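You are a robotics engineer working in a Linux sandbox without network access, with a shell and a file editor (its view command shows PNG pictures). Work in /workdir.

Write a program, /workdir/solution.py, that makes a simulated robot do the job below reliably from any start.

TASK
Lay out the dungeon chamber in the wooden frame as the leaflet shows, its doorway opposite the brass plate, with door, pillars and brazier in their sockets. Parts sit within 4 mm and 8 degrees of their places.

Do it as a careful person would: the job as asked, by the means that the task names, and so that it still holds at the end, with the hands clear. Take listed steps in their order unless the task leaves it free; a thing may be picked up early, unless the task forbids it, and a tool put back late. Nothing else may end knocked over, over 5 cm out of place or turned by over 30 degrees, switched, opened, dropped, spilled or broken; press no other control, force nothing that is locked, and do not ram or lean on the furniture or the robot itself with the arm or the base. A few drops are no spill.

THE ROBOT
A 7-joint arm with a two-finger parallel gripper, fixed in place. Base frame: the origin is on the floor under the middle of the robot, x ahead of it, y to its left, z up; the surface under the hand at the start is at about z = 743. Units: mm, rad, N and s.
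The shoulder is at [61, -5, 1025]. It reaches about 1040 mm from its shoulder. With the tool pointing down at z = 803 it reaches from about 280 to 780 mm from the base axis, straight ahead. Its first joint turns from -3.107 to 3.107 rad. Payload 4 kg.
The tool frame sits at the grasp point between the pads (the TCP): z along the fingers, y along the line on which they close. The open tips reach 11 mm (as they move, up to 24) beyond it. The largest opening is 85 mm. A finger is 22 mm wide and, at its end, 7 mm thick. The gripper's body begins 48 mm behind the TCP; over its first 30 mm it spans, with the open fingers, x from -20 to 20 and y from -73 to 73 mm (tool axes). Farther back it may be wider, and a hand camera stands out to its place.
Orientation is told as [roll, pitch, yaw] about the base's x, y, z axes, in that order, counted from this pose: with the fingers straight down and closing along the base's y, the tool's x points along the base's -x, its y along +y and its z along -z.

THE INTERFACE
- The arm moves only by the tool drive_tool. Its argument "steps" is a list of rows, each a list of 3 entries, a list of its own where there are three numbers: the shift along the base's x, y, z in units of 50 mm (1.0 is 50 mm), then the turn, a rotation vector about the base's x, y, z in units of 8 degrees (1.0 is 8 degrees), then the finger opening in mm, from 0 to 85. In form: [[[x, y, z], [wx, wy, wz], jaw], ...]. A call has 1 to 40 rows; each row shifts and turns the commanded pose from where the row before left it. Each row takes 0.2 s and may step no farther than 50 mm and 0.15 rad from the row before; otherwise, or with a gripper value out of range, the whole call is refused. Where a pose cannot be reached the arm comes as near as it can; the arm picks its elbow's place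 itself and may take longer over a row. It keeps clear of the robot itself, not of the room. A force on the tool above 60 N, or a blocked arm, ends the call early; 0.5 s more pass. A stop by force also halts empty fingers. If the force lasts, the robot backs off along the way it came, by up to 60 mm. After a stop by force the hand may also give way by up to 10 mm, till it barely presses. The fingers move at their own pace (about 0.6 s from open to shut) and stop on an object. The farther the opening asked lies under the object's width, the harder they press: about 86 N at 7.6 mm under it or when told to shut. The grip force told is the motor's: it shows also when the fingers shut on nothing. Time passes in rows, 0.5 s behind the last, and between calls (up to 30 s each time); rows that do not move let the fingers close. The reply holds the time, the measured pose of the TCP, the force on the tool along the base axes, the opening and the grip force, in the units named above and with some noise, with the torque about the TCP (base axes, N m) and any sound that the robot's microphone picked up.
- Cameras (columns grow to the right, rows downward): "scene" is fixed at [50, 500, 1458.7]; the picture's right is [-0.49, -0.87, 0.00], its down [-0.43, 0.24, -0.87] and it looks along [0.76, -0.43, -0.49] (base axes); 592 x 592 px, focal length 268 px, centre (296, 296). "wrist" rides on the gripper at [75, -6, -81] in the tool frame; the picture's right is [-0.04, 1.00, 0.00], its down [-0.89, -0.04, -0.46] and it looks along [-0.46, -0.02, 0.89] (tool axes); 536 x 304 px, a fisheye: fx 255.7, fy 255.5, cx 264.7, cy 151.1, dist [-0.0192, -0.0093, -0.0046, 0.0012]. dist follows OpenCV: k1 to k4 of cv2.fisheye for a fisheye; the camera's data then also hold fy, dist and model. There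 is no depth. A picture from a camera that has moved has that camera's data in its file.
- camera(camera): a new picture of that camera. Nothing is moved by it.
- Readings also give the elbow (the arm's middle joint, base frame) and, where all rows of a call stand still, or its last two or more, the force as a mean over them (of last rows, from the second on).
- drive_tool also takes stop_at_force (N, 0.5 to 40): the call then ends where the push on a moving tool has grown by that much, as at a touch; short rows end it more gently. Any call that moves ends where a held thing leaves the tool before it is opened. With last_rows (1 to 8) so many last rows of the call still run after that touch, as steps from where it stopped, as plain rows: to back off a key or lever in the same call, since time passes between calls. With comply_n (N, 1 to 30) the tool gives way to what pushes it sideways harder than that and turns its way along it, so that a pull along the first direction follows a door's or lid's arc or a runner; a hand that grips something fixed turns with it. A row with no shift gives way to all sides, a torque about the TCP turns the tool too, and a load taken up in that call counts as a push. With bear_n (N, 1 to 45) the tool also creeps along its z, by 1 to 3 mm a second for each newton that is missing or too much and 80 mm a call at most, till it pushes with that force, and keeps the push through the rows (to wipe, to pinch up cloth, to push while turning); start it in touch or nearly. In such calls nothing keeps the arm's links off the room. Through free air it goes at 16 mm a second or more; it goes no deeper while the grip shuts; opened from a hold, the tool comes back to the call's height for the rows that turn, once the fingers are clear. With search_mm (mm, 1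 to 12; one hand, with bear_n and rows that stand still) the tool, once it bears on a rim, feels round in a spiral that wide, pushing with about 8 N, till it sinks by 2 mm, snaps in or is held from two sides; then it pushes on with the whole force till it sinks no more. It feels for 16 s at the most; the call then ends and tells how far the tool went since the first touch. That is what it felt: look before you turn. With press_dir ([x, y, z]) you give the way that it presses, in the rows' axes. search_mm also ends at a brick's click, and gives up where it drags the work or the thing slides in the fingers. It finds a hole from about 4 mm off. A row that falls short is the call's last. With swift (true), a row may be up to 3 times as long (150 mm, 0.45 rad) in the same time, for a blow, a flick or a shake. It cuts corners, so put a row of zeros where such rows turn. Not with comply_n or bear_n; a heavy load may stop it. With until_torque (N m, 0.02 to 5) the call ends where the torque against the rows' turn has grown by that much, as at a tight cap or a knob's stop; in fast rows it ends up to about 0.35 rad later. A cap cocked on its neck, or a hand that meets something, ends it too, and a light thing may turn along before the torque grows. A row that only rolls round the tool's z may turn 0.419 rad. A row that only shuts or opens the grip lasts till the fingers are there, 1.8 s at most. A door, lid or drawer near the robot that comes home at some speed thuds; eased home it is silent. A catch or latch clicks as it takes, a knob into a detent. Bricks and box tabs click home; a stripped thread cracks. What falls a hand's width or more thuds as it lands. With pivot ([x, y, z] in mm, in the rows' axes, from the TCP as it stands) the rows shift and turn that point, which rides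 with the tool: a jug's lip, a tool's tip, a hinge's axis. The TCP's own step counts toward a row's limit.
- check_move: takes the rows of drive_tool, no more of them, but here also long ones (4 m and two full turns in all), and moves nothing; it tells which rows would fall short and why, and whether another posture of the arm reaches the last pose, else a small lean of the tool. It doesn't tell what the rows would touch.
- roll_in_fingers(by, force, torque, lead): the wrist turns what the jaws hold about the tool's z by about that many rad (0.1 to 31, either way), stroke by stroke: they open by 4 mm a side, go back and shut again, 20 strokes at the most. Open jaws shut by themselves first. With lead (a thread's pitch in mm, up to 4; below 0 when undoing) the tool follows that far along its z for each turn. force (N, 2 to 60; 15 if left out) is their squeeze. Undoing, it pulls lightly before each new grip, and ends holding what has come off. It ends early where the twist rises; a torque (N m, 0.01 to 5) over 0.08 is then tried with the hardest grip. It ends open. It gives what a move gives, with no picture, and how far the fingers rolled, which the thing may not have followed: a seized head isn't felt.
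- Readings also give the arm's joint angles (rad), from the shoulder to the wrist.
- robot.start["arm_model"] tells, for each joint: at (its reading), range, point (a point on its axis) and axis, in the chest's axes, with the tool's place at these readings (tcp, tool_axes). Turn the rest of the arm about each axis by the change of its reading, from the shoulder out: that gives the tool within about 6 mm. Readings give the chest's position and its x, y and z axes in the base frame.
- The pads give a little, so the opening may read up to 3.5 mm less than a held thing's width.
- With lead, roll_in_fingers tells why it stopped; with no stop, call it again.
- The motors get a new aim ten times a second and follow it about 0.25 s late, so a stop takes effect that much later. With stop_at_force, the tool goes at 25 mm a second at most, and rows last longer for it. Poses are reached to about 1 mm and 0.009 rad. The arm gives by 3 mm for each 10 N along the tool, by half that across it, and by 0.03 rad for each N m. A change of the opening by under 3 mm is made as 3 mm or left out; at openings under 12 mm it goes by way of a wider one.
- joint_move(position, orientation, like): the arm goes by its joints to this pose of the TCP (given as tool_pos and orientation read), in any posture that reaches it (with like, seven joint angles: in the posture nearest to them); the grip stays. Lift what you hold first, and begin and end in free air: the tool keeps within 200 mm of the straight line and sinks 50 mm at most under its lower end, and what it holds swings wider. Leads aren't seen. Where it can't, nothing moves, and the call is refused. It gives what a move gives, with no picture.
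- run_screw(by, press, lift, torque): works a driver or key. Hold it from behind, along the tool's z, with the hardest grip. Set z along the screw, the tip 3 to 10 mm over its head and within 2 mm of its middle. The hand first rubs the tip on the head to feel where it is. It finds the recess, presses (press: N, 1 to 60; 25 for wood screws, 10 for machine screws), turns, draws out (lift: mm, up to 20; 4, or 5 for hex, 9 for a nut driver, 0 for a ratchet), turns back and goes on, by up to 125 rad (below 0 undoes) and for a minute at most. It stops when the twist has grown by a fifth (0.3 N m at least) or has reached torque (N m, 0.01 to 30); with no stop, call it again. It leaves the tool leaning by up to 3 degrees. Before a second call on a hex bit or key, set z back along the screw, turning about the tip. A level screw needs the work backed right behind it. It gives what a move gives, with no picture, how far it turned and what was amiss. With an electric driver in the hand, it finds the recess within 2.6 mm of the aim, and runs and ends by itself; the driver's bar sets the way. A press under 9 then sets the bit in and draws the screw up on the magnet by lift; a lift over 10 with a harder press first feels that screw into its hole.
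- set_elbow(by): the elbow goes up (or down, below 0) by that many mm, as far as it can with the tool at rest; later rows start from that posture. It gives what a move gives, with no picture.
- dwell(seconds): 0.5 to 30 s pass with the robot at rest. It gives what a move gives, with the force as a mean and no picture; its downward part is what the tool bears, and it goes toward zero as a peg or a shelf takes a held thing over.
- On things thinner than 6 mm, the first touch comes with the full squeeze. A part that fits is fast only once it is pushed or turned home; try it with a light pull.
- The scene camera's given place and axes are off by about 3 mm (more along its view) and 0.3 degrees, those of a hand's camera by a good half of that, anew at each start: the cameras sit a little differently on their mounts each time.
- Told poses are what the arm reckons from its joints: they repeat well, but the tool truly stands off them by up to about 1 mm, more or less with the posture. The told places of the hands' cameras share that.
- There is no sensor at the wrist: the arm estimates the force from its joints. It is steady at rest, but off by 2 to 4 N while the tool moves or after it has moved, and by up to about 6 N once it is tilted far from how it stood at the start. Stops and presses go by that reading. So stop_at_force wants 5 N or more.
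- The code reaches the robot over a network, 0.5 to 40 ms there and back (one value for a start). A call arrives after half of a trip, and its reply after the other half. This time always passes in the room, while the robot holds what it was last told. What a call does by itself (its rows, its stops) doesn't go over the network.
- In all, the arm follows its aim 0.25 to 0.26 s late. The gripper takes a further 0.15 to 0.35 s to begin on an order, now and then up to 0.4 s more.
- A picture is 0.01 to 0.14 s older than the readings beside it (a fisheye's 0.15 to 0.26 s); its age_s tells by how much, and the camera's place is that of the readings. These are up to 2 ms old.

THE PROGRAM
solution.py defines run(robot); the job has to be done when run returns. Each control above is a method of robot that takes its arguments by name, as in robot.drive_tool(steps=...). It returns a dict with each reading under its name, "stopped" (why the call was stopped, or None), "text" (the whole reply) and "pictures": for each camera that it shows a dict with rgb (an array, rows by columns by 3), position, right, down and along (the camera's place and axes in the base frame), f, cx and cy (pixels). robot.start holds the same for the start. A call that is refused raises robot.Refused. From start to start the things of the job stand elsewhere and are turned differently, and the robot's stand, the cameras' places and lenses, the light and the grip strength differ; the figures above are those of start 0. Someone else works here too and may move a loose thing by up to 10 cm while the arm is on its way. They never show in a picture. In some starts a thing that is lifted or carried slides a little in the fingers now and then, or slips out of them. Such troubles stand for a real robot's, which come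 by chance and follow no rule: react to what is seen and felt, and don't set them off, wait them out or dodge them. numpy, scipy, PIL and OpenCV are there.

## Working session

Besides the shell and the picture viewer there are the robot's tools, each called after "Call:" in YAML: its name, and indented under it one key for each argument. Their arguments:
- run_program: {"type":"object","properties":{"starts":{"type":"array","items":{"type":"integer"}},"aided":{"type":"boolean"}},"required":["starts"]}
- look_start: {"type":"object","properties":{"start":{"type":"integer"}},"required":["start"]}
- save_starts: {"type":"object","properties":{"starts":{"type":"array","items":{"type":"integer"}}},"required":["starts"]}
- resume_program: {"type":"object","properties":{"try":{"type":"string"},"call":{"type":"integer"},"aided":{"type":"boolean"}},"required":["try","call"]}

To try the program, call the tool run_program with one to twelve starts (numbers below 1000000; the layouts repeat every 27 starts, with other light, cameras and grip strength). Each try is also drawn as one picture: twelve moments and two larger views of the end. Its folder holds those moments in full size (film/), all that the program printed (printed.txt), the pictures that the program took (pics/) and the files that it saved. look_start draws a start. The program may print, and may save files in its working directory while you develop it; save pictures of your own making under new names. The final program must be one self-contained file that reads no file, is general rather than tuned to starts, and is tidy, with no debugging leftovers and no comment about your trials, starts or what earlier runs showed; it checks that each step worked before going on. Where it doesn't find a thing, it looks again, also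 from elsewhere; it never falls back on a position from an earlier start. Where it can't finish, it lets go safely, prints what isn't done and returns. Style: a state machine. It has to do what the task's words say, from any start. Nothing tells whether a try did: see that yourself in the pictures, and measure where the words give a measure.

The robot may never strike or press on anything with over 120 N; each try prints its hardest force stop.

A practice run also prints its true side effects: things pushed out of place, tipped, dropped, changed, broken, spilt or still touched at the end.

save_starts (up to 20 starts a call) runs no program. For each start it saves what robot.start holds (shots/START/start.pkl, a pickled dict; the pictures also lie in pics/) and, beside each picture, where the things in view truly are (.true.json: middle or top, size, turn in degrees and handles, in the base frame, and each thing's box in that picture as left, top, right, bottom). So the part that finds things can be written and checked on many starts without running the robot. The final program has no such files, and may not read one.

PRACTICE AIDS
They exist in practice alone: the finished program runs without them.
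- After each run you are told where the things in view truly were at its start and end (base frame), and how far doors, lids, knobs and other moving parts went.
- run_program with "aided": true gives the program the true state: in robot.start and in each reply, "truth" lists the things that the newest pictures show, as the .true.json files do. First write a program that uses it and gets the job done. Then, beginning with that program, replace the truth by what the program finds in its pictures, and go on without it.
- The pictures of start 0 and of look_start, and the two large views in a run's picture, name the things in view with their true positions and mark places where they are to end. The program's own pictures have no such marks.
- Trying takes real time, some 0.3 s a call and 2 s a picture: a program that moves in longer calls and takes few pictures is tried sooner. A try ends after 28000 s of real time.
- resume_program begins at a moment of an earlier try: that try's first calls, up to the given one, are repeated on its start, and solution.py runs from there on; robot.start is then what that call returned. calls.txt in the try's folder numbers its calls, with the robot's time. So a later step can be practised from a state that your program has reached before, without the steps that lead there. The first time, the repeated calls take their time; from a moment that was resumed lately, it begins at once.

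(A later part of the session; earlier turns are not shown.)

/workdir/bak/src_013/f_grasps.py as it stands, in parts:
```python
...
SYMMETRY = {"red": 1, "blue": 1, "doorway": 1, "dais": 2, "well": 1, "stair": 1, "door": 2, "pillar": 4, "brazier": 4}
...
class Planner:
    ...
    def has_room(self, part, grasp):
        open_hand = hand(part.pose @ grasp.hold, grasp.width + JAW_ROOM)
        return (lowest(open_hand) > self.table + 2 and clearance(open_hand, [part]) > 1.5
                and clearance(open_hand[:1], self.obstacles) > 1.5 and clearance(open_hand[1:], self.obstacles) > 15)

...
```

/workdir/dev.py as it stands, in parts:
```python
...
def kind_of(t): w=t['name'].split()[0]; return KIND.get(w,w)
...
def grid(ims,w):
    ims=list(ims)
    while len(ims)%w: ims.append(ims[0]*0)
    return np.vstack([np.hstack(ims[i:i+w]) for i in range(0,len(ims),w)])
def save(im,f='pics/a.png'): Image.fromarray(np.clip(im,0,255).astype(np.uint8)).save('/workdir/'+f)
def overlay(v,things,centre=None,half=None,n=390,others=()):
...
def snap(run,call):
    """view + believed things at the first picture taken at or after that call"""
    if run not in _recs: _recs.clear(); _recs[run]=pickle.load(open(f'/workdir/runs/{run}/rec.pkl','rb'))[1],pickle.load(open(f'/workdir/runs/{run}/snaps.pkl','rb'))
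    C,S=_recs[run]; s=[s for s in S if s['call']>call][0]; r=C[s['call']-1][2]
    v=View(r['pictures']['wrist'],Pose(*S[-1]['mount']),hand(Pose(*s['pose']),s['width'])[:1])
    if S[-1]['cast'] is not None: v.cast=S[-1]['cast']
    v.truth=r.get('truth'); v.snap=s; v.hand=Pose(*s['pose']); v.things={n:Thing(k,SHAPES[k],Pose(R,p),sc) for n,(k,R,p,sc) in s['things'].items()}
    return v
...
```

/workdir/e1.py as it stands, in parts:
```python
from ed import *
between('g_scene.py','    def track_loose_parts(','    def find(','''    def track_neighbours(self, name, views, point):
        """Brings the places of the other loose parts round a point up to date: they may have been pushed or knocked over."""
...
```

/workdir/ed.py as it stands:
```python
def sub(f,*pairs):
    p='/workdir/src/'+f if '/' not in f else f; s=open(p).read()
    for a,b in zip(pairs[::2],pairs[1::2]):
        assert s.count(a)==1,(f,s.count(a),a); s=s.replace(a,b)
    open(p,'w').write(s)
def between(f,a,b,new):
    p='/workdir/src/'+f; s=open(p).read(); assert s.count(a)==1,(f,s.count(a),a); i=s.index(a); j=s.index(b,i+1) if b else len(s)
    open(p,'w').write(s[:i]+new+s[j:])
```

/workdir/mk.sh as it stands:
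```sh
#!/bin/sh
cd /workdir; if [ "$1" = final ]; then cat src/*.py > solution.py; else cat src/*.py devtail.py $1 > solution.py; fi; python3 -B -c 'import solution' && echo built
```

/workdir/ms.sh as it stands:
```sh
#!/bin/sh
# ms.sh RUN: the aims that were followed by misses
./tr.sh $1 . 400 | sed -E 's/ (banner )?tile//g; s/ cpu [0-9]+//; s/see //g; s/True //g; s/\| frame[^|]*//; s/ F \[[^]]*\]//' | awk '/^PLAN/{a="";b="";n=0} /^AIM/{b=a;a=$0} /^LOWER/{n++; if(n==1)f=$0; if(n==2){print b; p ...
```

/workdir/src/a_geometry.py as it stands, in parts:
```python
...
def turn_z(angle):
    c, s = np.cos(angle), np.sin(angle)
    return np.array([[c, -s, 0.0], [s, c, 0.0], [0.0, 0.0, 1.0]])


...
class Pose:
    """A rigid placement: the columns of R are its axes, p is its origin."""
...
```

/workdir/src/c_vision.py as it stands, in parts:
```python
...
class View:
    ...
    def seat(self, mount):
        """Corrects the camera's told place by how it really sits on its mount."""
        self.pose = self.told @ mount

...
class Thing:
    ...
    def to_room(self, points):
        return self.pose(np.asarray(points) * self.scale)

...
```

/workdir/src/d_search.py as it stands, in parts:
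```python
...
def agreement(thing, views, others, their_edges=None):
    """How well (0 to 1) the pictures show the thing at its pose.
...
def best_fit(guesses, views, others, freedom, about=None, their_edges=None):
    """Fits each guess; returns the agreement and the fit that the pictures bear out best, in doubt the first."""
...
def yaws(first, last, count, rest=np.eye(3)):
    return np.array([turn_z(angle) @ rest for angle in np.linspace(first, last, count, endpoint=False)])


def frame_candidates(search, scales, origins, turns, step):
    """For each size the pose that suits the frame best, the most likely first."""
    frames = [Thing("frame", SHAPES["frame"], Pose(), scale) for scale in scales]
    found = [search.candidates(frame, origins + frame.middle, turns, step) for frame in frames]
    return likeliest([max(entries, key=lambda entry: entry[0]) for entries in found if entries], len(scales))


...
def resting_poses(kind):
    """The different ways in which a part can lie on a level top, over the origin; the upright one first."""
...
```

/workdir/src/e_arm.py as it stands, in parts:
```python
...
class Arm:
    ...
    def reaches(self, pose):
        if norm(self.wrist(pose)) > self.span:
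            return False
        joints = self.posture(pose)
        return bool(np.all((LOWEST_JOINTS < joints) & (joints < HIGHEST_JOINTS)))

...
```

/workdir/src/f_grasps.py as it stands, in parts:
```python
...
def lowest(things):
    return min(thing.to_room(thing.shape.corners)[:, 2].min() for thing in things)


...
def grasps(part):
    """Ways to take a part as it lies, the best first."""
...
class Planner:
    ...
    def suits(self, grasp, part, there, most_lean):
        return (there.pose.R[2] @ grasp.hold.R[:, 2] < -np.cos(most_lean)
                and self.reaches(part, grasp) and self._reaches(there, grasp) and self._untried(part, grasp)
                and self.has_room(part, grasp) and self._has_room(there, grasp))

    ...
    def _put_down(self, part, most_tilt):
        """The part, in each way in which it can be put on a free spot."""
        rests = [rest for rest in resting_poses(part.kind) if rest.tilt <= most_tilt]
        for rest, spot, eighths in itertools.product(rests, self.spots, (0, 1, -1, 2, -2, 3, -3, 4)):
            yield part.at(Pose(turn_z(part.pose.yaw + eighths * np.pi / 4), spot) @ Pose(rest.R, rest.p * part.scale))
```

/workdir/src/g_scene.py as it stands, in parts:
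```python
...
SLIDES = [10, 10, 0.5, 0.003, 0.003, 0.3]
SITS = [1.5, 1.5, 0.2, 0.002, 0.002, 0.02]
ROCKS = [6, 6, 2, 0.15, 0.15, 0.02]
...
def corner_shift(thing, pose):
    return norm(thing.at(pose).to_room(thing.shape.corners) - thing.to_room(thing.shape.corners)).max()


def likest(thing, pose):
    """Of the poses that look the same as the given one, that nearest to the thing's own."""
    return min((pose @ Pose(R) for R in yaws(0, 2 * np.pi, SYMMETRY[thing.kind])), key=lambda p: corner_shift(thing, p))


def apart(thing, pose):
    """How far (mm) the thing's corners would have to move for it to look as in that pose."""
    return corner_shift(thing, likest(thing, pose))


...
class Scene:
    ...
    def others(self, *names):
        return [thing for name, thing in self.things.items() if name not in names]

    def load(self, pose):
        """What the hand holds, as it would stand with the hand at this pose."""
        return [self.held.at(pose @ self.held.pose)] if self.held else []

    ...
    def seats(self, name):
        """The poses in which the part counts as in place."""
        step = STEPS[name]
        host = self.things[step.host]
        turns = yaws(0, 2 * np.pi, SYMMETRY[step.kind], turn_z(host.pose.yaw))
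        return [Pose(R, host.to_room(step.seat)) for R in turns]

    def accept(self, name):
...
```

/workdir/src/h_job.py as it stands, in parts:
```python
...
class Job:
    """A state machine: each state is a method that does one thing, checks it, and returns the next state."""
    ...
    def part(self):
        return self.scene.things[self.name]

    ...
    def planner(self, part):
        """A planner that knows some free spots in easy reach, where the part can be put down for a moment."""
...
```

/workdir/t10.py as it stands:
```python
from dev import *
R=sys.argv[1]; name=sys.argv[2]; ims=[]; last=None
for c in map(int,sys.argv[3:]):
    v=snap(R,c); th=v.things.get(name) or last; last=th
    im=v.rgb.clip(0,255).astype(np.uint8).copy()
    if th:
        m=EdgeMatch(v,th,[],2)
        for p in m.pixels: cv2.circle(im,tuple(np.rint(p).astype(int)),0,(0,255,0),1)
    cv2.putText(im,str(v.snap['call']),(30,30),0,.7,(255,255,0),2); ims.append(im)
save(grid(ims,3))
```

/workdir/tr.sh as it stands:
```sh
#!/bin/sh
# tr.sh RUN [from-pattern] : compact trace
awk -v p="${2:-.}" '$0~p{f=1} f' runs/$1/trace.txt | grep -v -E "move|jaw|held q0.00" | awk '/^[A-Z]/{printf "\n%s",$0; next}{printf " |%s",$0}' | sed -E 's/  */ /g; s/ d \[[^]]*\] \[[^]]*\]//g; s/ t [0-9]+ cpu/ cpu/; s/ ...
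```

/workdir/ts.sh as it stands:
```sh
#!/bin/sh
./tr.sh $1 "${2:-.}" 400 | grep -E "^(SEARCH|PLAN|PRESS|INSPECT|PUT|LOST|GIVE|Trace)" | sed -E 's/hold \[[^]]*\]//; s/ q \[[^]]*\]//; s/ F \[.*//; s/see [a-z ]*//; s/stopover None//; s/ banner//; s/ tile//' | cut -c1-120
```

Call:
run_program:
  starts: [162,163,164,165,166,167,168,169,170,171,172,173]
  aided: true

```text
start 162: the program ran to its end; ended at 482 s after 275 calls; force stops 0; side effects: none; picture: runs/032_start162/film.png
truly, at the start (base frame, mm): terrain frame middle [615.0, 48.0, 752.0], turned -89.0 degrees; red banner tile middle [476.0, 278.0, 764.0], turned -157.0 degrees; blue banner tile middle [551.0, -228.0, 764.0], turned -98.0 degrees; doorway tile middle [701.0, -165.0, 764.0], turned -77.0 degrees; dais tile middle [606.0, 390.0, 755.0], turned -28.0 degrees; well tile middle [588.0, -133.0, 764.0], turned -33.0 degrees; stair tile middle [747.0, 290.0, 764.0], turned -8.0 degrees; arched door middle [671.0, -271.0, 770.0], turned 22.0 degrees; stone pillar middle [699.0, -327.0, 769.0], turned -82.0 degrees; stone pillar middle [686.0, 346.0, 769.0], turned -110.0 degrees; brazier middle [665.0, 289.0, 764.0], turned -83.0 degrees
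truly, at the end (base frame, mm): terrain frame middle [615.0, 48.0, 752.0], turned -89.0 degrees; red banner tile middle [638.0, 118.0, 775.0], turned -89.0 degrees; blue banner tile middle [639.0, -22.0, 775.0], turned -89.0 degrees; doorway tile middle [662.0, 48.0, 775.0], turned -89.0 degrees; dais tile middle [616.0, 48.0, 766.0], turned 91.0 degrees; well tile middle [567.0, 94.0, 775.0], turned -89.0 degrees; stair tile middle [568.0, 1.0, 775.0], turned -89.0 degrees; arched door middle [675.0, 48.0, 785.0], turned 91.0 degrees; stone pillar middle [627.0, 107.0, 784.0], turned 0.0 degrees; stone pillar middle [628.0, -11.0, 784.0], turned 1.0 degrees; brazier middle [616.0, 48.0, 795.0], turned -89.0 degrees; leaflet middle [928.0, 151.0, 872.0], turned -95.0 degrees
The chamber is laid out.
{'approach': 11, 'miss': 7, 'put_aside': 1} cpu 72

start 163: the program ran to its end; ended at 501 s after 278 calls; force stops 0; side effects: none; picture: runs/032_start163/film.png
truly, at the start (base frame, mm): terrain frame middle [611.0, 159.0, 745.0], turned -80.0 degrees; red banner tile middle [741.0, 382.0, 759.0], turned -47.0 degrees; blue banner tile middle [446.0, 290.0, 759.0], turned 1.0 degrees; doorway tile middle [536.0, -43.0, 759.0], turned -7.0 degrees; dais tile middle [501.0, 487.0, 749.0], turned -19.0 degrees; well tile middle [525.0, -125.0, 759.0], turned -178.0 degrees; stair tile middle [684.0, -34.0, 759.0], turned -95.0 degrees; arched door middle [620.0, 437.0, 766.0], turned -95.0 degrees; stone pillar middle [656.0, -175.0, 765.0], turned -79.0 degrees; stone pillar middle [613.0, -133.0, 765.0], turned -95.0 degrees; brazier middle [704.0, 536.0, 759.0], turned -87.0 degrees
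truly, at the end (base frame, mm): terrain frame middle [611.0, 159.0, 745.0], turned -80.0 degrees; red banner tile middle [624.0, 242.0, 772.0], turned -80.0 degrees; blue banner tile middle [651.0, 85.0, 772.0], turned -80.0 degrees; doorway tile middle [664.0, 168.0, 772.0], turned -80.0 degrees; dais tile middle [612.0, 159.0, 762.0], turned 100.0 degrees; well tile middle [549.0, 203.0, 772.0], turned -80.0 degrees; stair tile middle [567.0, 99.0, 772.0], turned -80.0 degrees; arched door middle [678.0, 170.0, 783.0], turned -80.0 degrees; stone pillar middle [636.0, 95.0, 782.0], turned -170.0 degrees; stone pillar middle [614.0, 227.0, 782.0], turned 10.0 degrees; brazier middle [612.0, 160.0, 794.0], turned -81.0 degrees; leaflet middle [942.0, 129.0, 865.0], turned -90.0 degrees
The chamber is laid out.
{'approach': 11, 'miss': 7, 'put_aside': 1} cpu 77

start 164: the program ran to its end; ended at 434 s after 229 calls; force stops 0; side effects: none; picture: runs/032_start164/film.png
truly, at the start (base frame, mm): terrain frame middle [636.0, -21.0, 747.0], turned -114.0 degrees; red banner tile middle [771.0, 139.0, 759.0], turned -81.0 degrees; blue banner tile middle [426.0, -259.0, 759.0], turned -139.0 degrees; doorway tile middle [530.0, 69.0, 759.0], turned 63.0 degrees; dais tile middle [658.0, 300.0, 750.0], turned 0.0 degrees; well tile middle [681.0, -271.0, 759.0], turned 59.0 degrees; stair tile middle [583.0, -266.0, 759.0], turned -35.0 degrees; arched door middle [764.0, 250.0, 765.0], turned -108.0 degrees; stone pillar middle [564.0, -341.0, 764.0], turned -84.0 degrees; stone pillar middle [606.0, 160.0, 764.0], turned -96.0 degrees; brazier middle [522.0, -327.0, 759.0], turned -124.0 degrees
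truly, at the end (base frame, mm): terrain frame middle [636.0, -21.0, 747.0], turned -114.0 degrees; red banner tile middle [687.0, 34.0, 770.0], turned -114.0 degrees; blue banner tile middle [629.0, -95.0, 770.0], turned -114.0 degrees; doorway tile middle [680.0, -40.0, 770.0], turned -114.0 degrees; dais tile middle [638.0, -21.0, 761.0], turned 66.0 degrees; well tile middle [614.0, 41.0, 770.0], turned -114.0 degrees; stair tile middle [576.0, -44.0, 770.0], turned -115.0 degrees; arched door middle [692.0, -46.0, 780.0], turned -114.0 degrees; stone pillar middle [672.0, 28.0, 779.0], turned -25.0 degrees; stone pillar middle [623.0, -79.0, 779.0], turned -24.0 degrees; brazier middle [638.0, -21.0, 790.0], turned -114.0 degrees; leaflet middle [928.0, -86.0, 864.0], turned -91.0 degrees
The chamber is laid out.
{'straighten': 2, 'approach': 10} cpu 96

start 165: the program ran to its end; ended at 410 s after 231 calls; force stops 0; side effects: none; picture: runs/032_start165/film.png
truly, at the start (base frame, mm): terrain frame middle [625.0, 39.0, 751.0], turned -105.0 degrees; red banner tile middle [507.0, 208.0, 764.0], turned -174.0 degrees; blue banner tile middle [586.0, -222.0, 764.0], turned -84.0 degrees; doorway tile middle [715.0, -273.0, 764.0], turned -84.0 degrees; dais tile middle [614.0, 295.0, 754.0], turned 2.0 degrees; well tile middle [557.0, -323.0, 764.0], turned 19.0 degrees; stair tile middle [794.0, 201.0, 764.0], turned 17.0 degrees; arched door middle [824.0, 277.0, 770.0], turned -127.0 degrees; stone pillar middle [660.0, -334.0, 769.0], turned -90.0 degrees; stone pillar middle [629.0, -391.0, 769.0], turned -91.0 degrees; brazier middle [673.0, 192.0, 764.0], turned -119.0 degrees
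truly, at the end (base frame, mm): terrain frame middle [625.0, 39.0, 751.0], turned -106.0 degrees; red banner tile middle [670.0, 104.0, 776.0], turned -106.0 degrees; blue banner tile middle [629.0, -40.0, 776.0], turned -106.0 degrees; doorway tile middle [673.0, 26.0, 776.0], turned -106.0 degrees; dais tile middle [626.0, 39.0, 766.0], turned 74.0 degrees; well tile middle [590.0, 101.0, 776.0], turned -106.0 degrees; stair tile middle [564.0, 6.0, 776.0], turned -106.0 degrees; arched door middle [687.0, 22.0, 786.0], turned -106.0 degrees; stone pillar middle [655.0, 96.0, 785.0], turned -16.0 degrees; stone pillar middle [621.0, -25.0, 785.0], turned -16.0 degrees; brazier middle [627.0, 39.0, 796.0], turned 165.0 degrees; leaflet middle [935.0, -121.0, 879.0], turned -90.0 degrees
The chamber is laid out.
{'approach': 10, 'miss': 1} cpu 72

start 166: the program ran to its end; ended at 471 s after 255 calls; force stops 0; side effects: none; picture: runs/032_start166/film.png
truly, at the start (base frame, mm): terrain frame middle [638.0, -52.0, 750.0], turned -85.0 degrees; red banner tile middle [809.0, 176.0, 763.0], turned -112.0 degrees; blue banner tile middle [680.0, -262.0, 763.0], turned -1.0 degrees; doorway tile middle [420.0, -259.0, 763.0], turned 172.0 degrees; dais tile middle [626.0, 292.0, 754.0], turned 1.0 degrees; well tile middle [572.0, -252.0, 763.0], turned 28.0 degrees; stair tile middle [459.0, 203.0, 763.0], turned -93.0 degrees; arched door middle [573.0, -330.0, 770.0], turned -173.0 degrees; stone pillar middle [715.0, 290.0, 769.0], turned -99.0 degrees; stone pillar middle [660.0, -351.0, 769.0], turned -132.0 degrees; brazier middle [661.0, 134.0, 763.0], turned -138.0 degrees
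truly, at the end (base frame, mm): terrain frame middle [638.0, -51.0, 750.0], turned -85.0 degrees; red banner tile middle [657.0, 27.0, 775.0], turned -85.0 degrees; blue banner tile middle [670.0, -125.0, 775.0], turned -85.0 degrees; doorway tile middle [688.0, -47.0, 775.0], turned -85.0 degrees; dais tile middle [639.0, -51.0, 766.0], turned -85.0 degrees; well tile middle [583.0, -5.0, 775.0], turned -85.0 degrees; stair tile middle [593.0, -105.0, 775.0], turned -85.0 degrees; arched door middle [703.0, -46.0, 786.0], turned 95.0 degrees; stone pillar middle [657.0, -114.0, 785.0], turned -174.0 degrees; stone pillar middle [646.0, 13.0, 785.0], turned -175.0 degrees; brazier middle [639.0, -51.0, 796.0], turned -175.0 degrees; leaflet middle [898.0, -139.0, 866.0], turned -83.0 degrees
The chamber is laid out.
{'approach': 13, 'blocked': 1, 'search': 1} cpu 87

start 167: the program ran to its end; ended at 457 s after 238 calls; force stops 0; side effects: none; picture: runs/032_start167/film.png
truly, at the start (base frame, mm): terrain frame middle [640.0, 82.0, 742.0], turned -75.0 degrees; red banner tile middle [790.0, 251.0, 756.0], turned -84.0 degrees; blue banner tile middle [469.0, -192.0, 756.0], turned -91.0 degrees; doorway tile middle [701.0, -147.0, 756.0], turned -120.0 degrees; dais tile middle [546.0, 498.0, 746.0], turned -32.0 degrees; well tile middle [472.0, 251.0, 756.0], turned 110.0 degrees; stair tile middle [568.0, -103.0, 756.0], turned 149.0 degrees; arched door middle [698.0, 429.0, 763.0], turned -100.0 degrees; stone pillar middle [740.0, -243.0, 762.0], turned -68.0 degrees; stone pillar middle [650.0, 324.0, 762.0], turned -74.0 degrees; brazier middle [667.0, -251.0, 756.0], turned -114.0 degrees
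truly, at the end (base frame, mm): terrain frame middle [640.0, 82.0, 742.0], turned -75.0 degrees; red banner tile middle [645.0, 165.0, 768.0], turned -75.0 degrees; blue banner tile middle [687.0, 13.0, 768.0], turned -75.0 degrees; doorway tile middle [691.0, 96.0, 768.0], turned -75.0 degrees; dais tile middle [641.0, 82.0, 759.0], turned -75.0 degrees; well tile middle [576.0, 119.0, 768.0], turned -75.0 degrees; stair tile middle [605.0, 18.0, 768.0], turned -75.0 degrees; arched door middle [706.0, 100.0, 779.0], turned 105.0 degrees; stone pillar middle [671.0, 23.0, 778.0], turned -164.0 degrees; stone pillar middle [637.0, 149.0, 778.0], turned -164.0 degrees; brazier middle [642.0, 82.0, 790.0], turned -75.0 degrees; leaflet middle [936.0, -29.0, 873.0], turned -82.0 degrees
The chamber is laid out.
{'approach': 10, 'miss': 2} cpu 89

start 168: the program ran to its end; ended at 483 s after 256 calls; force stops 0; side effects: none; picture: runs/032_start168/film.png
truly, at the start (base frame, mm): terrain frame middle [630.0, 102.0, 751.0], turned -66.0 degrees; red banner tile middle [751.0, -162.0, 765.0], turned 7.0 degrees; blue banner tile middle [746.0, 314.0, 765.0], turned 106.0 degrees; doorway tile middle [440.0, -144.0, 765.0], turned -7.0 degrees; dais tile middle [618.0, 433.0, 755.0], turned 6.0 degrees; well tile middle [611.0, -108.0, 765.0], turned 11.0 degrees; stair tile middle [547.0, 310.0, 765.0], turned -78.0 degrees; arched door middle [770.0, 419.0, 772.0], turned -63.0 degrees; stone pillar middle [572.0, -307.0, 771.0], turned -83.0 degrees; stone pillar middle [628.0, 321.0, 771.0], turned -84.0 degrees; brazier middle [676.0, -256.0, 765.0], turned -119.0 degrees
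truly, at the end (base frame, mm): terrain frame middle [630.0, 102.0, 751.0], turned -66.0 degrees; red banner tile middle [623.0, 186.0, 777.0], turned -66.0 degrees; blue banner tile middle [687.0, 40.0, 777.0], turned -66.0 degrees; doorway tile middle [679.0, 124.0, 777.0], turned -66.0 degrees; dais tile middle [631.0, 101.0, 767.0], turned -67.0 degrees; well tile middle [561.0, 131.0, 777.0], turned -66.0 degrees; stair tile middle [603.0, 33.0, 777.0], turned -67.0 degrees; arched door middle [693.0, 130.0, 789.0], turned -67.0 degrees; stone pillar middle [670.0, 46.0, 787.0], turned -157.0 degrees; stone pillar middle [616.0, 169.0, 787.0], turned -156.0 degrees; brazier middle [631.0, 101.0, 800.0], turned -67.0 degrees; leaflet middle [952.0, 28.0, 865.0], turned -97.0 degrees
The chamber is laid out.
{'approach': 11, 'miss': 3} cpu 100

start 169: the program ran to its end; ended at 665 s after 302 calls; force stops 0; side effects: none; picture: runs/032_start169/film.png
truly, at the start (base frame, mm): terrain frame middle [676.0, 133.0, 753.0], turned -84.0 degrees; red banner tile middle [521.0, -197.0, 767.0], turned 104.0 degrees; blue banner tile middle [746.0, 337.0, 767.0], turned 130.0 degrees; doorway tile middle [765.0, -119.0, 767.0], turned -85.0 degrees; dais tile middle [521.0, 450.0, 756.0], turned -38.0 degrees; well tile middle [553.0, -67.0, 767.0], turned 12.0 degrees; stair tile middle [454.0, 295.0, 767.0], turned -76.0 degrees; arched door middle [650.0, -264.0, 773.0], turned 108.0 degrees; stone pillar middle [557.0, 352.0, 772.0], turned -112.0 degrees; stone pillar middle [738.0, 454.0, 772.0], turned -53.0 degrees; brazier middle [679.0, -79.0, 767.0], turned -69.0 degrees
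truly, at the end (base frame, mm): terrain frame middle [676.0, 133.0, 753.0], turned -84.0 degrees; red banner tile middle [695.0, 215.0, 779.0], turned -84.0 degrees; blue banner tile middle [712.0, 57.0, 779.0], turned -84.0 degrees; doorway tile middle [730.0, 139.0, 779.0], turned -84.0 degrees; dais tile middle [678.0, 134.0, 769.0], turned 96.0 degrees; well tile middle [618.0, 180.0, 779.0], turned -84.0 degrees; stair tile middle [630.0, 75.0, 779.0], turned -84.0 degrees; arched door middle [744.0, 140.0, 790.0], turned -84.0 degrees; stone pillar middle [683.0, 200.0, 789.0], turned -84.0 degrees; stone pillar middle [698.0, 68.0, 789.0], turned 6.0 degrees; brazier middle [677.0, 134.0, 801.0], turned -84.0 degrees; leaflet middle [984.0, 113.0, 869.0], turned -79.0 degrees
The chamber is laid out.
{'approach': 13, 'search': 3, 'search_table': 1, 'lost': 1} cpu 235

start 170: the program ran to its end; ended at 423 s after 231 calls; force stops 0; side effects: none; picture: runs/032_start170/film.png
truly, at the start (base frame, mm): terrain frame middle [625.0, 89.0, 750.0], turned -79.0 degrees; red banner tile middle [743.0, 336.0, 763.0], turned -40.0 degrees; blue banner tile middle [531.0, -238.0, 763.0], turned -43.0 degrees; doorway tile middle [730.0, -146.0, 763.0], turned -94.0 degrees; dais tile middle [463.0, 401.0, 753.0], turned -13.0 degrees; well tile middle [440.0, 230.0, 763.0], turned -64.0 degrees; stair tile middle [433.0, -1.0, 763.0], turned -30.0 degrees; arched door middle [627.0, -102.0, 770.0], turned -74.0 degrees; stone pillar middle [573.0, 490.0, 769.0], turned -44.0 degrees; stone pillar middle [654.0, -173.0, 769.0], turned -118.0 degrees; brazier middle [587.0, 333.0, 763.0], turned -95.0 degrees
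truly, at the end (base frame, mm): terrain frame middle [625.0, 89.0, 750.0], turned -79.0 degrees; red banner tile middle [637.0, 171.0, 776.0], turned -79.0 degrees; blue banner tile middle [667.0, 16.0, 776.0], turned -79.0 degrees; doorway tile middle [677.0, 99.0, 776.0], turned -79.0 degrees; dais tile middle [626.0, 89.0, 766.0], turned -79.0 degrees; well tile middle [563.0, 131.0, 776.0], turned -79.0 degrees; stair tile middle [585.0, 28.0, 776.0], turned -79.0 degrees; arched door middle [692.0, 102.0, 787.0], turned -79.0 degrees; stone pillar middle [652.0, 27.0, 786.0], turned -169.0 degrees; stone pillar middle [627.0, 156.0, 786.0], turned 11.0 degrees; brazier middle [626.0, 89.0, 798.0], turned -81.0 degrees; leaflet middle [935.0, 26.0, 871.0], turned -94.0 degrees
The chamber is laid out.
{'approach': 10, 'miss': 1} cpu 84

start 171: the program ran to its end; ended at 644 s after 336 calls; force stops 0; side effects: none; picture: runs/032_start171/film.png
truly, at the start (base frame, mm): terrain frame middle [631.0, 13.0, 752.0], turned -47.0 degrees; red banner tile middle [582.0, 252.0, 765.0], turned 164.0 degrees; blue banner tile middle [462.0, -117.0, 765.0], turned 103.0 degrees; doorway tile middle [786.0, 265.0, 765.0], turned 32.0 degrees; dais tile middle [492.0, 339.0, 756.0], turned 26.0 degrees; well tile middle [713.0, -184.0, 765.0], turned -67.0 degrees; stair tile middle [529.0, -277.0, 765.0], turned 165.0 degrees; arched door middle [675.0, 203.0, 771.0], turned -163.0 degrees; stone pillar middle [640.0, 375.0, 770.0], turned -61.0 degrees; stone pillar middle [682.0, -363.0, 770.0], turned -108.0 degrees; brazier middle [582.0, -190.0, 765.0], turned -79.0 degrees
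truly, at the end (base frame, mm): terrain frame middle [631.0, 13.0, 752.0], turned -47.0 degrees; red banner tile middle [600.0, 81.0, 776.0], turned -47.0 degrees; blue banner tile middle [697.0, -22.0, 776.0], turned -47.0 degrees; doorway tile middle [666.0, 46.0, 776.0], turned -47.0 degrees; dais tile middle [632.0, 14.0, 767.0], turned -47.0 degrees; well tile middle [564.0, 15.0, 776.0], turned -47.0 degrees; stair tile middle [629.0, -53.0, 776.0], turned -47.0 degrees; arched door middle [676.0, 55.0, 786.0], turned 134.0 degrees; stone pillar middle [681.0, -22.0, 785.0], turned -136.0 degrees; stone pillar middle [600.0, 65.0, 785.0], turned -47.0 degrees; brazier middle [632.0, 14.0, 796.0], turned 44.0 degrees; leaflet middle [978.0, 40.0, 870.0], turned -92.0 degrees
The chamber is laid out.
{'straighten': 2, 'approach': 16, 'lost': 2, 'search': 5} cpu 115

start 172: the program ran to its end; ended at 489 s after 284 calls; force stops 0; side effects: none; picture: runs/032_start172/film.png
truly, at the start (base frame, mm): terrain frame middle [618.0, 85.0, 752.0], turned -88.0 degrees; red banner tile middle [735.0, 255.0, 766.0], turned -94.0 degrees; blue banner tile middle [578.0, 301.0, 766.0], turned 137.0 degrees; doorway tile middle [524.0, -203.0, 766.0], turned 16.0 degrees; dais tile middle [487.0, 431.0, 755.0], turned 10.0 degrees; well tile middle [579.0, -118.0, 766.0], turned -2.0 degrees; stair tile middle [713.0, -164.0, 766.0], turned -86.0 degrees; arched door middle [769.0, 368.0, 772.0], turned -58.0 degrees; stone pillar middle [641.0, -171.0, 771.0], turned -94.0 degrees; stone pillar middle [693.0, 316.0, 771.0], turned -47.0 degrees; brazier middle [669.0, -362.0, 766.0], turned -104.0 degrees
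truly, at the end (base frame, mm): terrain frame middle [618.0, 85.0, 752.0], turned -88.0 degrees; red banner tile middle [642.0, 166.0, 778.0], turned -88.0 degrees; blue banner tile middle [648.0, 5.0, 778.0], turned -88.0 degrees; doorway tile middle [672.0, 88.0, 778.0], turned -88.0 degrees; dais tile middle [619.0, 85.0, 768.0], turned 92.0 degrees; well tile middle [563.0, 137.0, 778.0], turned -88.0 degrees; stair tile middle [567.0, 31.0, 778.0], turned -88.0 degrees; arched door middle [687.0, 88.0, 789.0], turned -88.0 degrees; stone pillar middle [629.0, 152.0, 788.0], turned 2.0 degrees; stone pillar middle [635.0, 18.0, 788.0], turned 2.0 degrees; brazier middle [619.0, 85.0, 801.0], turned -88.0 degrees; leaflet middle [952.0, 62.0, 882.0], turned -84.0 degrees
The chamber is laid out.
{'approach': 12, 'miss': 4, 'put_aside': 1} cpu 74

start 173: the program ran to its end; ended at 450 s after 243 calls; force stops 0; side effects: none; picture: runs/032_start173/film.png
truly, at the start (base frame, mm): terrain frame middle [632.0, 52.0, 750.0], turned -127.0 degrees; red banner tile middle [755.0, 220.0, 763.0], turned -100.0 degrees; blue banner tile middle [738.0, -227.0, 763.0], turned -172.0 degrees; doorway tile middle [549.0, -161.0, 763.0], turned -179.0 degrees; dais tile middle [598.0, 359.0, 753.0], turned -14.0 degrees; well tile middle [562.0, 244.0, 763.0], turned -117.0 degrees; stair tile middle [529.0, -239.0, 763.0], turned -170.0 degrees; arched door middle [603.0, -279.0, 769.0], turned -132.0 degrees; stone pillar middle [703.0, 338.0, 768.0], turned -107.0 degrees; stone pillar middle [598.0, -399.0, 768.0], turned -140.0 degrees; brazier middle [626.0, 227.0, 763.0], turned -110.0 degrees
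truly, at the end (base frame, mm): terrain frame middle [632.0, 52.0, 750.0], turned -127.0 degrees; red banner tile middle [697.0, 97.0, 775.0], turned -127.0 degrees; blue banner tile middle [608.0, -23.0, 775.0], turned -127.0 degrees; doorway tile middle [673.0, 22.0, 775.0], turned -127.0 degrees; dais tile middle [634.0, 52.0, 765.0], turned 53.0 degrees; well tile middle [623.0, 121.0, 775.0], turned -127.0 degrees; stair tile middle [564.0, 42.0, 775.0], turned -127.0 degrees; arched door middle [684.0, 14.0, 785.0], turned -126.0 degrees; stone pillar middle [605.0, -6.0, 784.0], turned -36.0 degrees; stone pillar middle [680.0, 94.0, 784.0], turned -37.0 degrees; brazier middle [634.0, 52.0, 796.0], turned 143.0 degrees; leaflet middle [975.0, 97.0, 866.0], turned -100.0 degrees
The chamber is laid out.
{'approach': 11, 'search': 1, 'miss': 1} cpu 101
```

```bash
cd /workdir; for r in 162 163 172 168; do echo == $r; ./ms.sh 032_start$r | cut -c1-200; done; echo == 166; grep -B6 -A4 BLOCKED runs/032_start166/trace.txt | cut -c1-170; for r in 169 171; do echo == $r; ./ts.sh 032_start$r | grep -B1 -A1 -E "SEARCH|LOST"; done
```

```text
== 162
AIM [right pillar] call 190 | held q0.68/0.77 err [ 0.6 -2.5 0.5] yaw -0.2 tilt 5/1 | blue q0.73 err [0.8 0.4 0.4] yaw -0.3 tilt 0/0
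AIM [right pillar] call 192 | held q0.71/0.73 err [-0. -2.7 1.4] yaw -0.1 tilt 1/4 | blue q0.69 err [0.3 0.3 0.3] yaw -0.5 tilt 0/0
LOWER [right pillar] call 193 | offset [-0.4 0.1 5.3] [-0.1 -0.6 5.3]  [1.4 0.2 5.1]  [-0.1 2. 6. ]  [ 0. -0.6 5.2]  [-1.8 -0.1 5.3]  [ 1.2 -1.6 6.1]  PUT_ASIDE
== 163
AIM [brazier] call 211 | held q0.72/0.73 err [ 0.5 0.8 -0.4] yaw -2.7 tilt 0/0 | dais q0.83 err [-0.4 -0.2 -1.4] yaw 0.0 tilt 0/0
AIM [brazier] call 213 | held q0.74/0.75 err [ 0.1 -0.1 -0.3] yaw -5.5 tilt 2/0 | dais q0.83 err [-0.5 0.4 -1.4] yaw 0.1 tilt 0/0
LOWER [brazier] call 214 | offset [-0.4 -0.1 4.4] [0.7 0.7 5.1]  [ 0.1 -0.1 4.4]  [-1.5 2. 6. ]  [ 0.2 -1.2 4.3]  [-0.6 -0. 4.8]  [ 2. -0.5 5.4]  PUT_ASIDE
== 172
AIM [door] call 173 | doorway q0.78 err [ 0.5 -1.3 0.6] yaw -0.3 tilt 0/0
AIM [door] call 175 | doorway q0.83 err [ 0.3 -0.7 0.7] yaw -0.4 tilt 0/0
LOWER [door] call 176 | offset [0.6 0.4 9.9] [-0.5 -0.4 10.2]  [ 0.6 -0.3 9.9]  [-1.6 0.4 9.9]  [ 0.3 2.5 15.1]  PUT_ASIDE
== 168
AIM [brazier] call 226 | held q0.70/0.71 err [-0.8 0. -0.9] yaw -0.3 tilt 1/0 | dais q0.67 err [-0.4 1.3 0.3] yaw -0.2 tilt 0/0
AIM [brazier] call 228 | held q0.68/0.72 err [-1.4 0.1 -1.5] yaw 0.3 tilt 1/1 | dais q0.66 err [-0.3 0.5 0.1] yaw -0.2 tilt 0/0
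LOWER [brazier] call 229 | offset [0.6 1.1 3.6] [-0.3 -0.6 2.6]  [-0.9 0.3 3.1]  [ 0.9 -0.5 -1.3]  LET_GO
== 166
PLAN [red banner tile] call 30 t 58 cpu 47
     cost 8.6 width 9.8 hold [-19.1   3.3  38.2] stopover None q [ 0.3  1.2  0.   0.7  0.3  1.  -0.9] tilt 0
APPROACH [red banner tile] call 30 t 58 cpu 48
     see red banner tile True q0.76 d [ 0.9 -0.2  0.1] [-0.  -0.   0.1] err [ 0.4  0.3 -0.2] yaw -0.1 tilt 0/0
TAKE [red banner tile] call 32 t 91 cpu 48
     move 6.0 False stopped off [-14.8   5.3  60.1] F [-0.8  0.1 -0.1]
BLOCKED [red banner tile] call 33 t 93 cpu 48
SEARCH [red banner tile] call 34 t 94 cpu 48
     see red banner tile True q0.53 d [ 0.5 -0.1  0.8] [ 0.1  0.7 -0.2] err [ 0.3  0.5 -1.1] yaw 0.2 tilt 1/0
     see right pillar True q0.68 d [-0.5  0.6  0.2] [-0.   0.1 -0.4] err [-0.5  0.1 -0.4] yaw -0.6 tilt 0/0
     see brazier True q0.62 d [ 0.1  0.1 -0.1] [ 0.1 -0.1  0.9] err [-0.8  0.3  0.2] yaw -1.3 tilt 0/0
== 169
PRESS [dais] call 118 cpu 60 | offset [ 0.3 -1.7 -0.4]
SEARCH [dais] call 125 cpu 60 | False q0.41 
SEARCH_TABLE [dais] call 132 cpu 96 | True q0.42 err [-0.2 0.5 2.2] yaw 0.1 tilt 1/0
SEARCH [dais] call 147 cpu 145 | True q0.53 err [-0.4 0.3 1.4] yaw 0.2 tilt 1/0
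PLAN [dais] call 153 cpu 181 | cost 0.0 width 31.4   tilt 1
LOST [dais] call 159 cpu 182
SEARCH [dais] call 159 cpu 182 | True q0.50 err [ 0.2 -0.3 1.6] yaw -0.3 tilt 0/0
PLAN [dais] call 165 cpu 217 | cost 0.0 width 31.4   tilt 0
== 171
PLAN [left pillar] call 165 cpu 65 | cost 2.9 width 16.6   tilt 0
LOST [left pillar] call 173 cpu 66
SEARCH [left pillar] call 173 cpu 66 | True q0.68 err [0.4 0.1 1. ] yaw 5.2 tilt 90/90 | see brazier False q0.23 err [17
PLAN [left pillar] call 179 cpu 70 | cost 5.3 width 16.6  stopover [ 484.3 -121.7 751.6] tilt 90
--
PLAN [brazier] call 245 cpu 85 | cost 0.0 width 16.6   tilt 86
SEARCH [brazier] call 245 cpu 90 | True q0.63 err [-0.6 0.1 0. ] yaw 1.2 tilt 85/84
PLAN [brazier] call 251 cpu 92 | cost 0.0 width 16.6   tilt 85
SEARCH [brazier] call 251 cpu 97 | True q0.62 err [-0.5 -0.1 -0.2] yaw -0.7 tilt 84/84
PLAN [brazier] call 257 cpu 99 | cost 0.0 width 16.6   tilt 84
SEARCH [brazier] call 257 cpu 103 | True q0.60 err [-0.6 -0.2 0.4] yaw 3.5 tilt 84/84
PLAN [brazier] call 263 cpu 105 | cost 27.2 width 21.5  stopover [ 560. -200. 743.1] tilt 84
--
PLAN [brazier] call 282 cpu 106 | cost 0.0 width 21.5   tilt 0
LOST [brazier] call 288 cpu 107
SEARCH [brazier] call 289 cpu 107 | True q0.62 err [-0.6 -1.1 0.3] yaw -0.1 tilt 87/84
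PLAN [brazier] call 295 cpu 109 | cost 24.2 width 21.5  stopover [ 560. -180. 743.1] tilt 87
```

```bash
cd /workdir && ./tr.sh 032_start169 'PLAN .dais' 200 | sed -n '6,12p;16,19p'; grep scale runs/032_start169/trace.txt; echo; ./tr.sh 032_start171 'LOST' 330 | sed -n '3p'; python3 t10.py 032_start171 brazier 245 247 249
```

```text
AIM [dais tile] call 113 cpu 59 | held q0.74/0.74 err [-0.9 -0.7 -0.6] yaw -0.3 tilt 0/0 | see frame True q0.70 err [-0.4 -0.8 -0.4] yaw -0.1 tilt 0/0
AIM [dais tile] call 115 cpu 59 | held q0.75/0.75 err [-0.6 -1.7 -0.1] yaw 0.1 tilt 0/0 | see frame True q0.73 err [ 0.5 -1.1 0.1] yaw -0.1 tilt 0/0
LOWER [dais tile] call 116 cpu 59 | offset [-0.1 -2.1 -0.2] F [-1.5 2.4 4. ]
PRESS [dais tile] call 118 cpu 60 | offset [ 0.3 -1.7 -0.4] F [-0.8 1.9 4.5]
CLOSE_UP [dais tile] call 120 cpu 60 | offset [-0.3 -0.6 -0.5] F [-2.6 0.2 1.4]
LET_GO [dais tile] call 122 cpu 60
CHECK [dais tile] call 124 cpu 60 | see frame True q0.74 err [ 0.3 -1. -0.1] yaw 0.0 tilt 0/0 | see dais tile True q0.44 err [ 4.3 -0.5 -0.7] yaw -0.2 tilt 5/0
PLAN [dais tile] call 153 cpu 181 | cost 0.0 width 31.4 hold [-0.1 0. 38.2] stopover None q [ 0.2 1. 0. 1.1 -0. 1.1 1.5] tilt 1
APPROACH [dais tile] call 153 cpu 181 | see dais tile True q0.68 err [-0.8 -0. 0.5] yaw -0.0 tilt 1/0
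TAKE [dais tile] call 155 cpu 182 | see dais tile True q0.73 err [-0.2 -1.3 -0.1] yaw 0.0 tilt 1/0
CARRY [dais tile] call 158 cpu 182 | !! stop 159 stopped in row 5: the held thing left the tool; the commanded pose is now the measured one 
     scale 1.053 1.004 mount [ 0.6 -0.1 -0.3] [ 3.3  0.7 -2.7] leaflet [981.9 105.7 865.3] -79

SEARCH [left pillar] call 173 cpu 66 | see left pillar True q0.68 err [0.4 0.1 1. ] yaw 5.2 tilt 90/90 | see brazier False q0.23 err [17.5 3.1 10.5] yaw -0.5 tilt 0/84 | see brazier True q0.72 err [-0.5 0.3 0.6] yaw -0.9 tilt 86/84
```

View /workdir/pics/a.png

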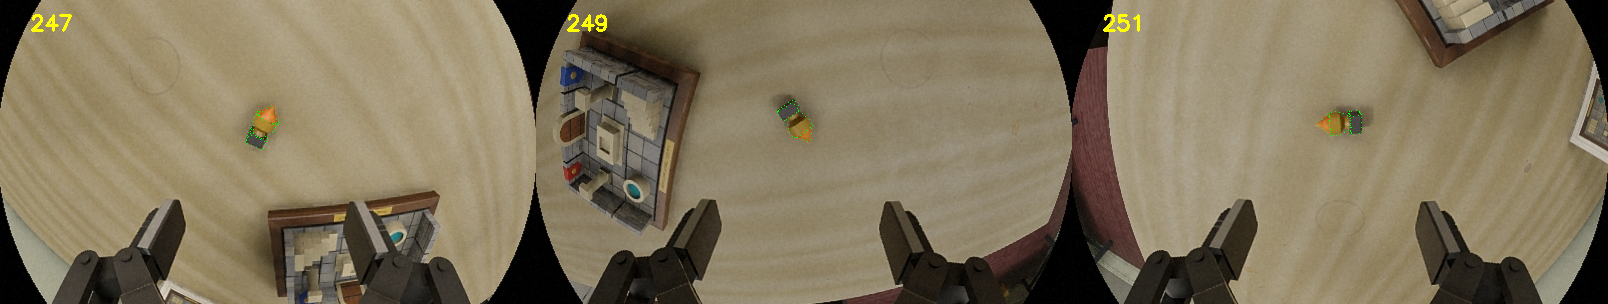

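```bash
cd /workdir && cat >> dev.py <<'EOF'
def job_at(run,call,name):
    """a Job with the believed scene at the first picture after that call"""
    v=snap(run,call); start=pickle.load(open(f'/workdir/runs/{run}/rec.pkl','rb'))[0]
    j=Job(type('R',(),dict(start=start))); c=j.scene; s=v.snap
    c.mount=Pose(*s['mount']); c.cast,c.table,c.scale,c.seated,c.things=s['cast'],s['table'],s['scale'],list(s['seated']),v.things; j.name=name
    return j,v
EOF
cat > t18.py <<'EOF'
from dev import *
np.set_printoptions(precision=1,suppress=True)
for c in (245,251,257,263):
    j,v=job_at('032_start171',c,'brazier'); p=j.part; P=j.planner(p); W=grasps(p)
    r=[g for g in W if P.reaches(p,g)]; h=[g for g in r if P.has_room(p,g)]
    print(c,p.middle,p.pose.R[:,2],'low %.1f'%(lowest([p])-j.scene.table),len(W),len(r),len(h),np.array(P.spots)[:,:2].tolist())
    print('  most upright tool',sorted({round(float(np.arccos(-g.hold.R[2,2])),2) for g in r})[:4],sorted({round(float(np.arccos(-g.hold.R[2,2])),2) for g in h})[:4])
    n=Counter()
    for there in P._put_down(p,p.pose.tilt+.8):
        g=next((g for g in h if P.suits(g,p,there,.95)),None); n[round(np.degrees(there.pose.tilt)),bool(g)]+=1
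    print('  ',dict(n))
EOF
python3 t18.py
```

```text
245 [ 562.9 -193.8  754.7] [-1.  -0.2  0.1] low 0.8 7500 4886 1620 [[560.0, -180.0], [540.0, -280.0], [460.0, -200.0], [480.0, -100.0]]
  most upright tool [0.56, 0.69, 0.82, 0.95] [0.98, 1.11, 1.24, 1.37]
   {(0, False): 32, (84, False): 32}
251 [ 562.8 -194.   754.1] [-1.  -0.2  0.1] low 0.2 7500 4854 1419 [[560.0, -180.0], [540.0, -280.0], [460.0, -200.0], [480.0, -100.0]]
  most upright tool [0.55, 0.68, 0.81, 0.94] [0.97, 1.1, 1.23, 1.36]
   {(0, False): 32, (84, False): 32}
257 [ 562.9 -194.2  753.8] [-1.  -0.2  0.1] low -0.0 7500 4864 1247 [[560.0, -180.0], [540.0, -280.0], [460.0, -200.0], [480.0, -100.0]]
  most upright tool [0.52, 0.65, 0.78, 0.91] [0.95, 1.08, 1.21, 1.34]
   {(0, False): 32, (84, False): 32}
263 [ 562.8 -194.3  754.4] [-1.  -0.2  0.1] low 0.6 7500 4866 1390 [[560.0, -200.0], [500.0, -100.0], [460.0, -220.0], [460.0, 120.0]]
  most upright tool [0.52, 0.65, 0.78, 0.91] [0.95, 1.08, 1.21, 1.34]
   {(0, False): 19, (0, True): 13, (84, False): 32}
```

```bash
cd /workdir && python3 - <<'EOF'
from ed import *
sub('f_grasps.py','''        rests = [rest for rest in resting_poses(part.kind) if rest.tilt <= most_tilt]
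''','''        rests = [max(look_alikes(part.kind, rest), key=lambda pose: pose.R[2] @ part.pose.R[2] - 1e-6 * abs(pose.yaw))
                 for rest in resting_poses(part.kind) if rest.tilt <= most_tilt]
''')
sub('d_search.py','''def frame_candidates(''','''def look_alikes(kind, pose):
    """All poses in which a part of that kind looks as it does in this one."""
    return [pose @ Pose(R) for R in yaws(0, 2 * np.pi, SYMMETRY[kind])]


def frame_candidates(''')
sub('f_grasps.py',' - 1e-6 * abs(pose.yaw))',')')
sub('g_scene.py','''min((pose @ Pose(R) for R in yaws(0, 2 * np.pi, SYMMETRY[thing.kind])), key=lambda p: corner_shift(thing, p))''','''min(look_alikes(thing.kind, pose), key=lambda alike: corner_shift(thing, alike))''',
'''        turns = yaws(0, 2 * np.pi, SYMMETRY[step.kind], turn_z(host.pose.yaw))
        return [Pose(R, host.to_room(step.seat)) for R in turns]
''','''        return look_alikes(step.kind, Pose(turn_z(host.pose.yaw), host.to_room(step.seat)))
''')
EOF
python3 t18.py | grep '{'; cat > t19.py <<'EOF'
from dev import *
np.set_printoptions(precision=1,suppress=True)
R='032_start169'; n='dais tile'
for c in (124,125,147,153,155):
    j,v=job_at(R,c,n); p=j.part; seat=j.scene.seats(n)[0]; T=[t for t in v.truth if kind_of(t)=='dais'][0]; F=[t for t in v.truth if kind_of(t)=='frame'][0]
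    print(c,(p.pose.p-seat.p)@seat.R,'tilt*r %.1f'%(p.pose.tilt*p.radius),'apart %.1f'%apart(p,seat),(np.array(T['centre'])-F['centre'])@seat.R,T['foot_top_z'],F['foot_top_z'])
j,v=job_at(R,124,n); a=j.part; b=job_at(R,125,n)[0].part; O=j.scene.others(n)
print(agreement(a,[v],O),best_fit([a],[v],O,SITS)[0],best_fit([a],[v],O,SLIDES)[0],best_fit([a],[v],O,ROCKS)[0])
save(grid([overlay(v,[a],others=O),overlay(v,[b],others=O),overlay(snap(R,147),[job_at(R,153,n)[0].part],others=O)],3))
EOF
python3 t19.py
```

```text
   {(0, False): 32, (84, True): 32}
   {(0, False): 32, (84, True): 32}
   {(0, False): 32, (84, True): 32}
   {(0, False): 19, (0, True): 13, (84, True): 32}
124 [-0.3 -0.6  0. ] tilt*r 0.0 apart 0.6 [-0.5 -5.  16. ] [755.0, 783.0] [743.0, 763.0]
125 [-0.4 -3.1 -0.5] tilt*r 5.1 apart 4.6 [-0.5 -5.  16. ] [755.0, 783.0] [743.0, 763.0]
147 [-2.2 -6.1  2.3] tilt*r 1.4 apart 7.6 [-0.5 -5.  16. ] [755.0, 783.0] [743.0, 763.0]
153 [-1.7 -6.8  1.5] tilt*r 0.7 apart 7.3 [-0.5 -5.  16. ] [755.0, 783.0] [743.0, 763.0]
155 [-1.5 -7.1  0.6] tilt*r 0.6 apart 7.4 [-0.5 -5.  16. ] [755.0, 783.0] [743.0, 763.0]
0.21830794794489983 0.4257794483139774 0.4267960782176779 0.43836261540661975
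```

View /workdir/pics/a.png

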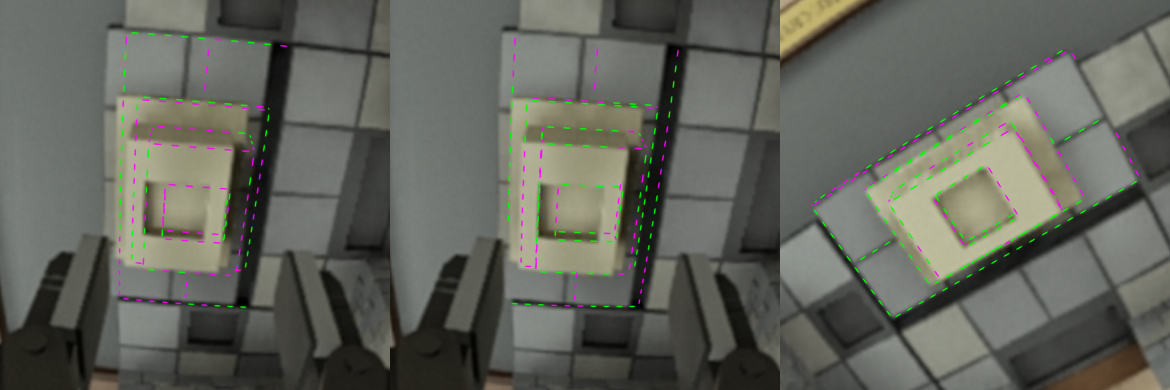

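```bash
cd /workdir; rm -rf bak/src_033; cp -r src bak/src_033; python3 mkres.py - - "{'door':[('here',(0,0,0),(0.3,0.2,0))],'left pillar':[((740,-200),(0,0,0),(0,-0.4,0))],'brazier':[('seat',(30,5,0),(0.2,0.2,0))]}"
```

```text
built
```

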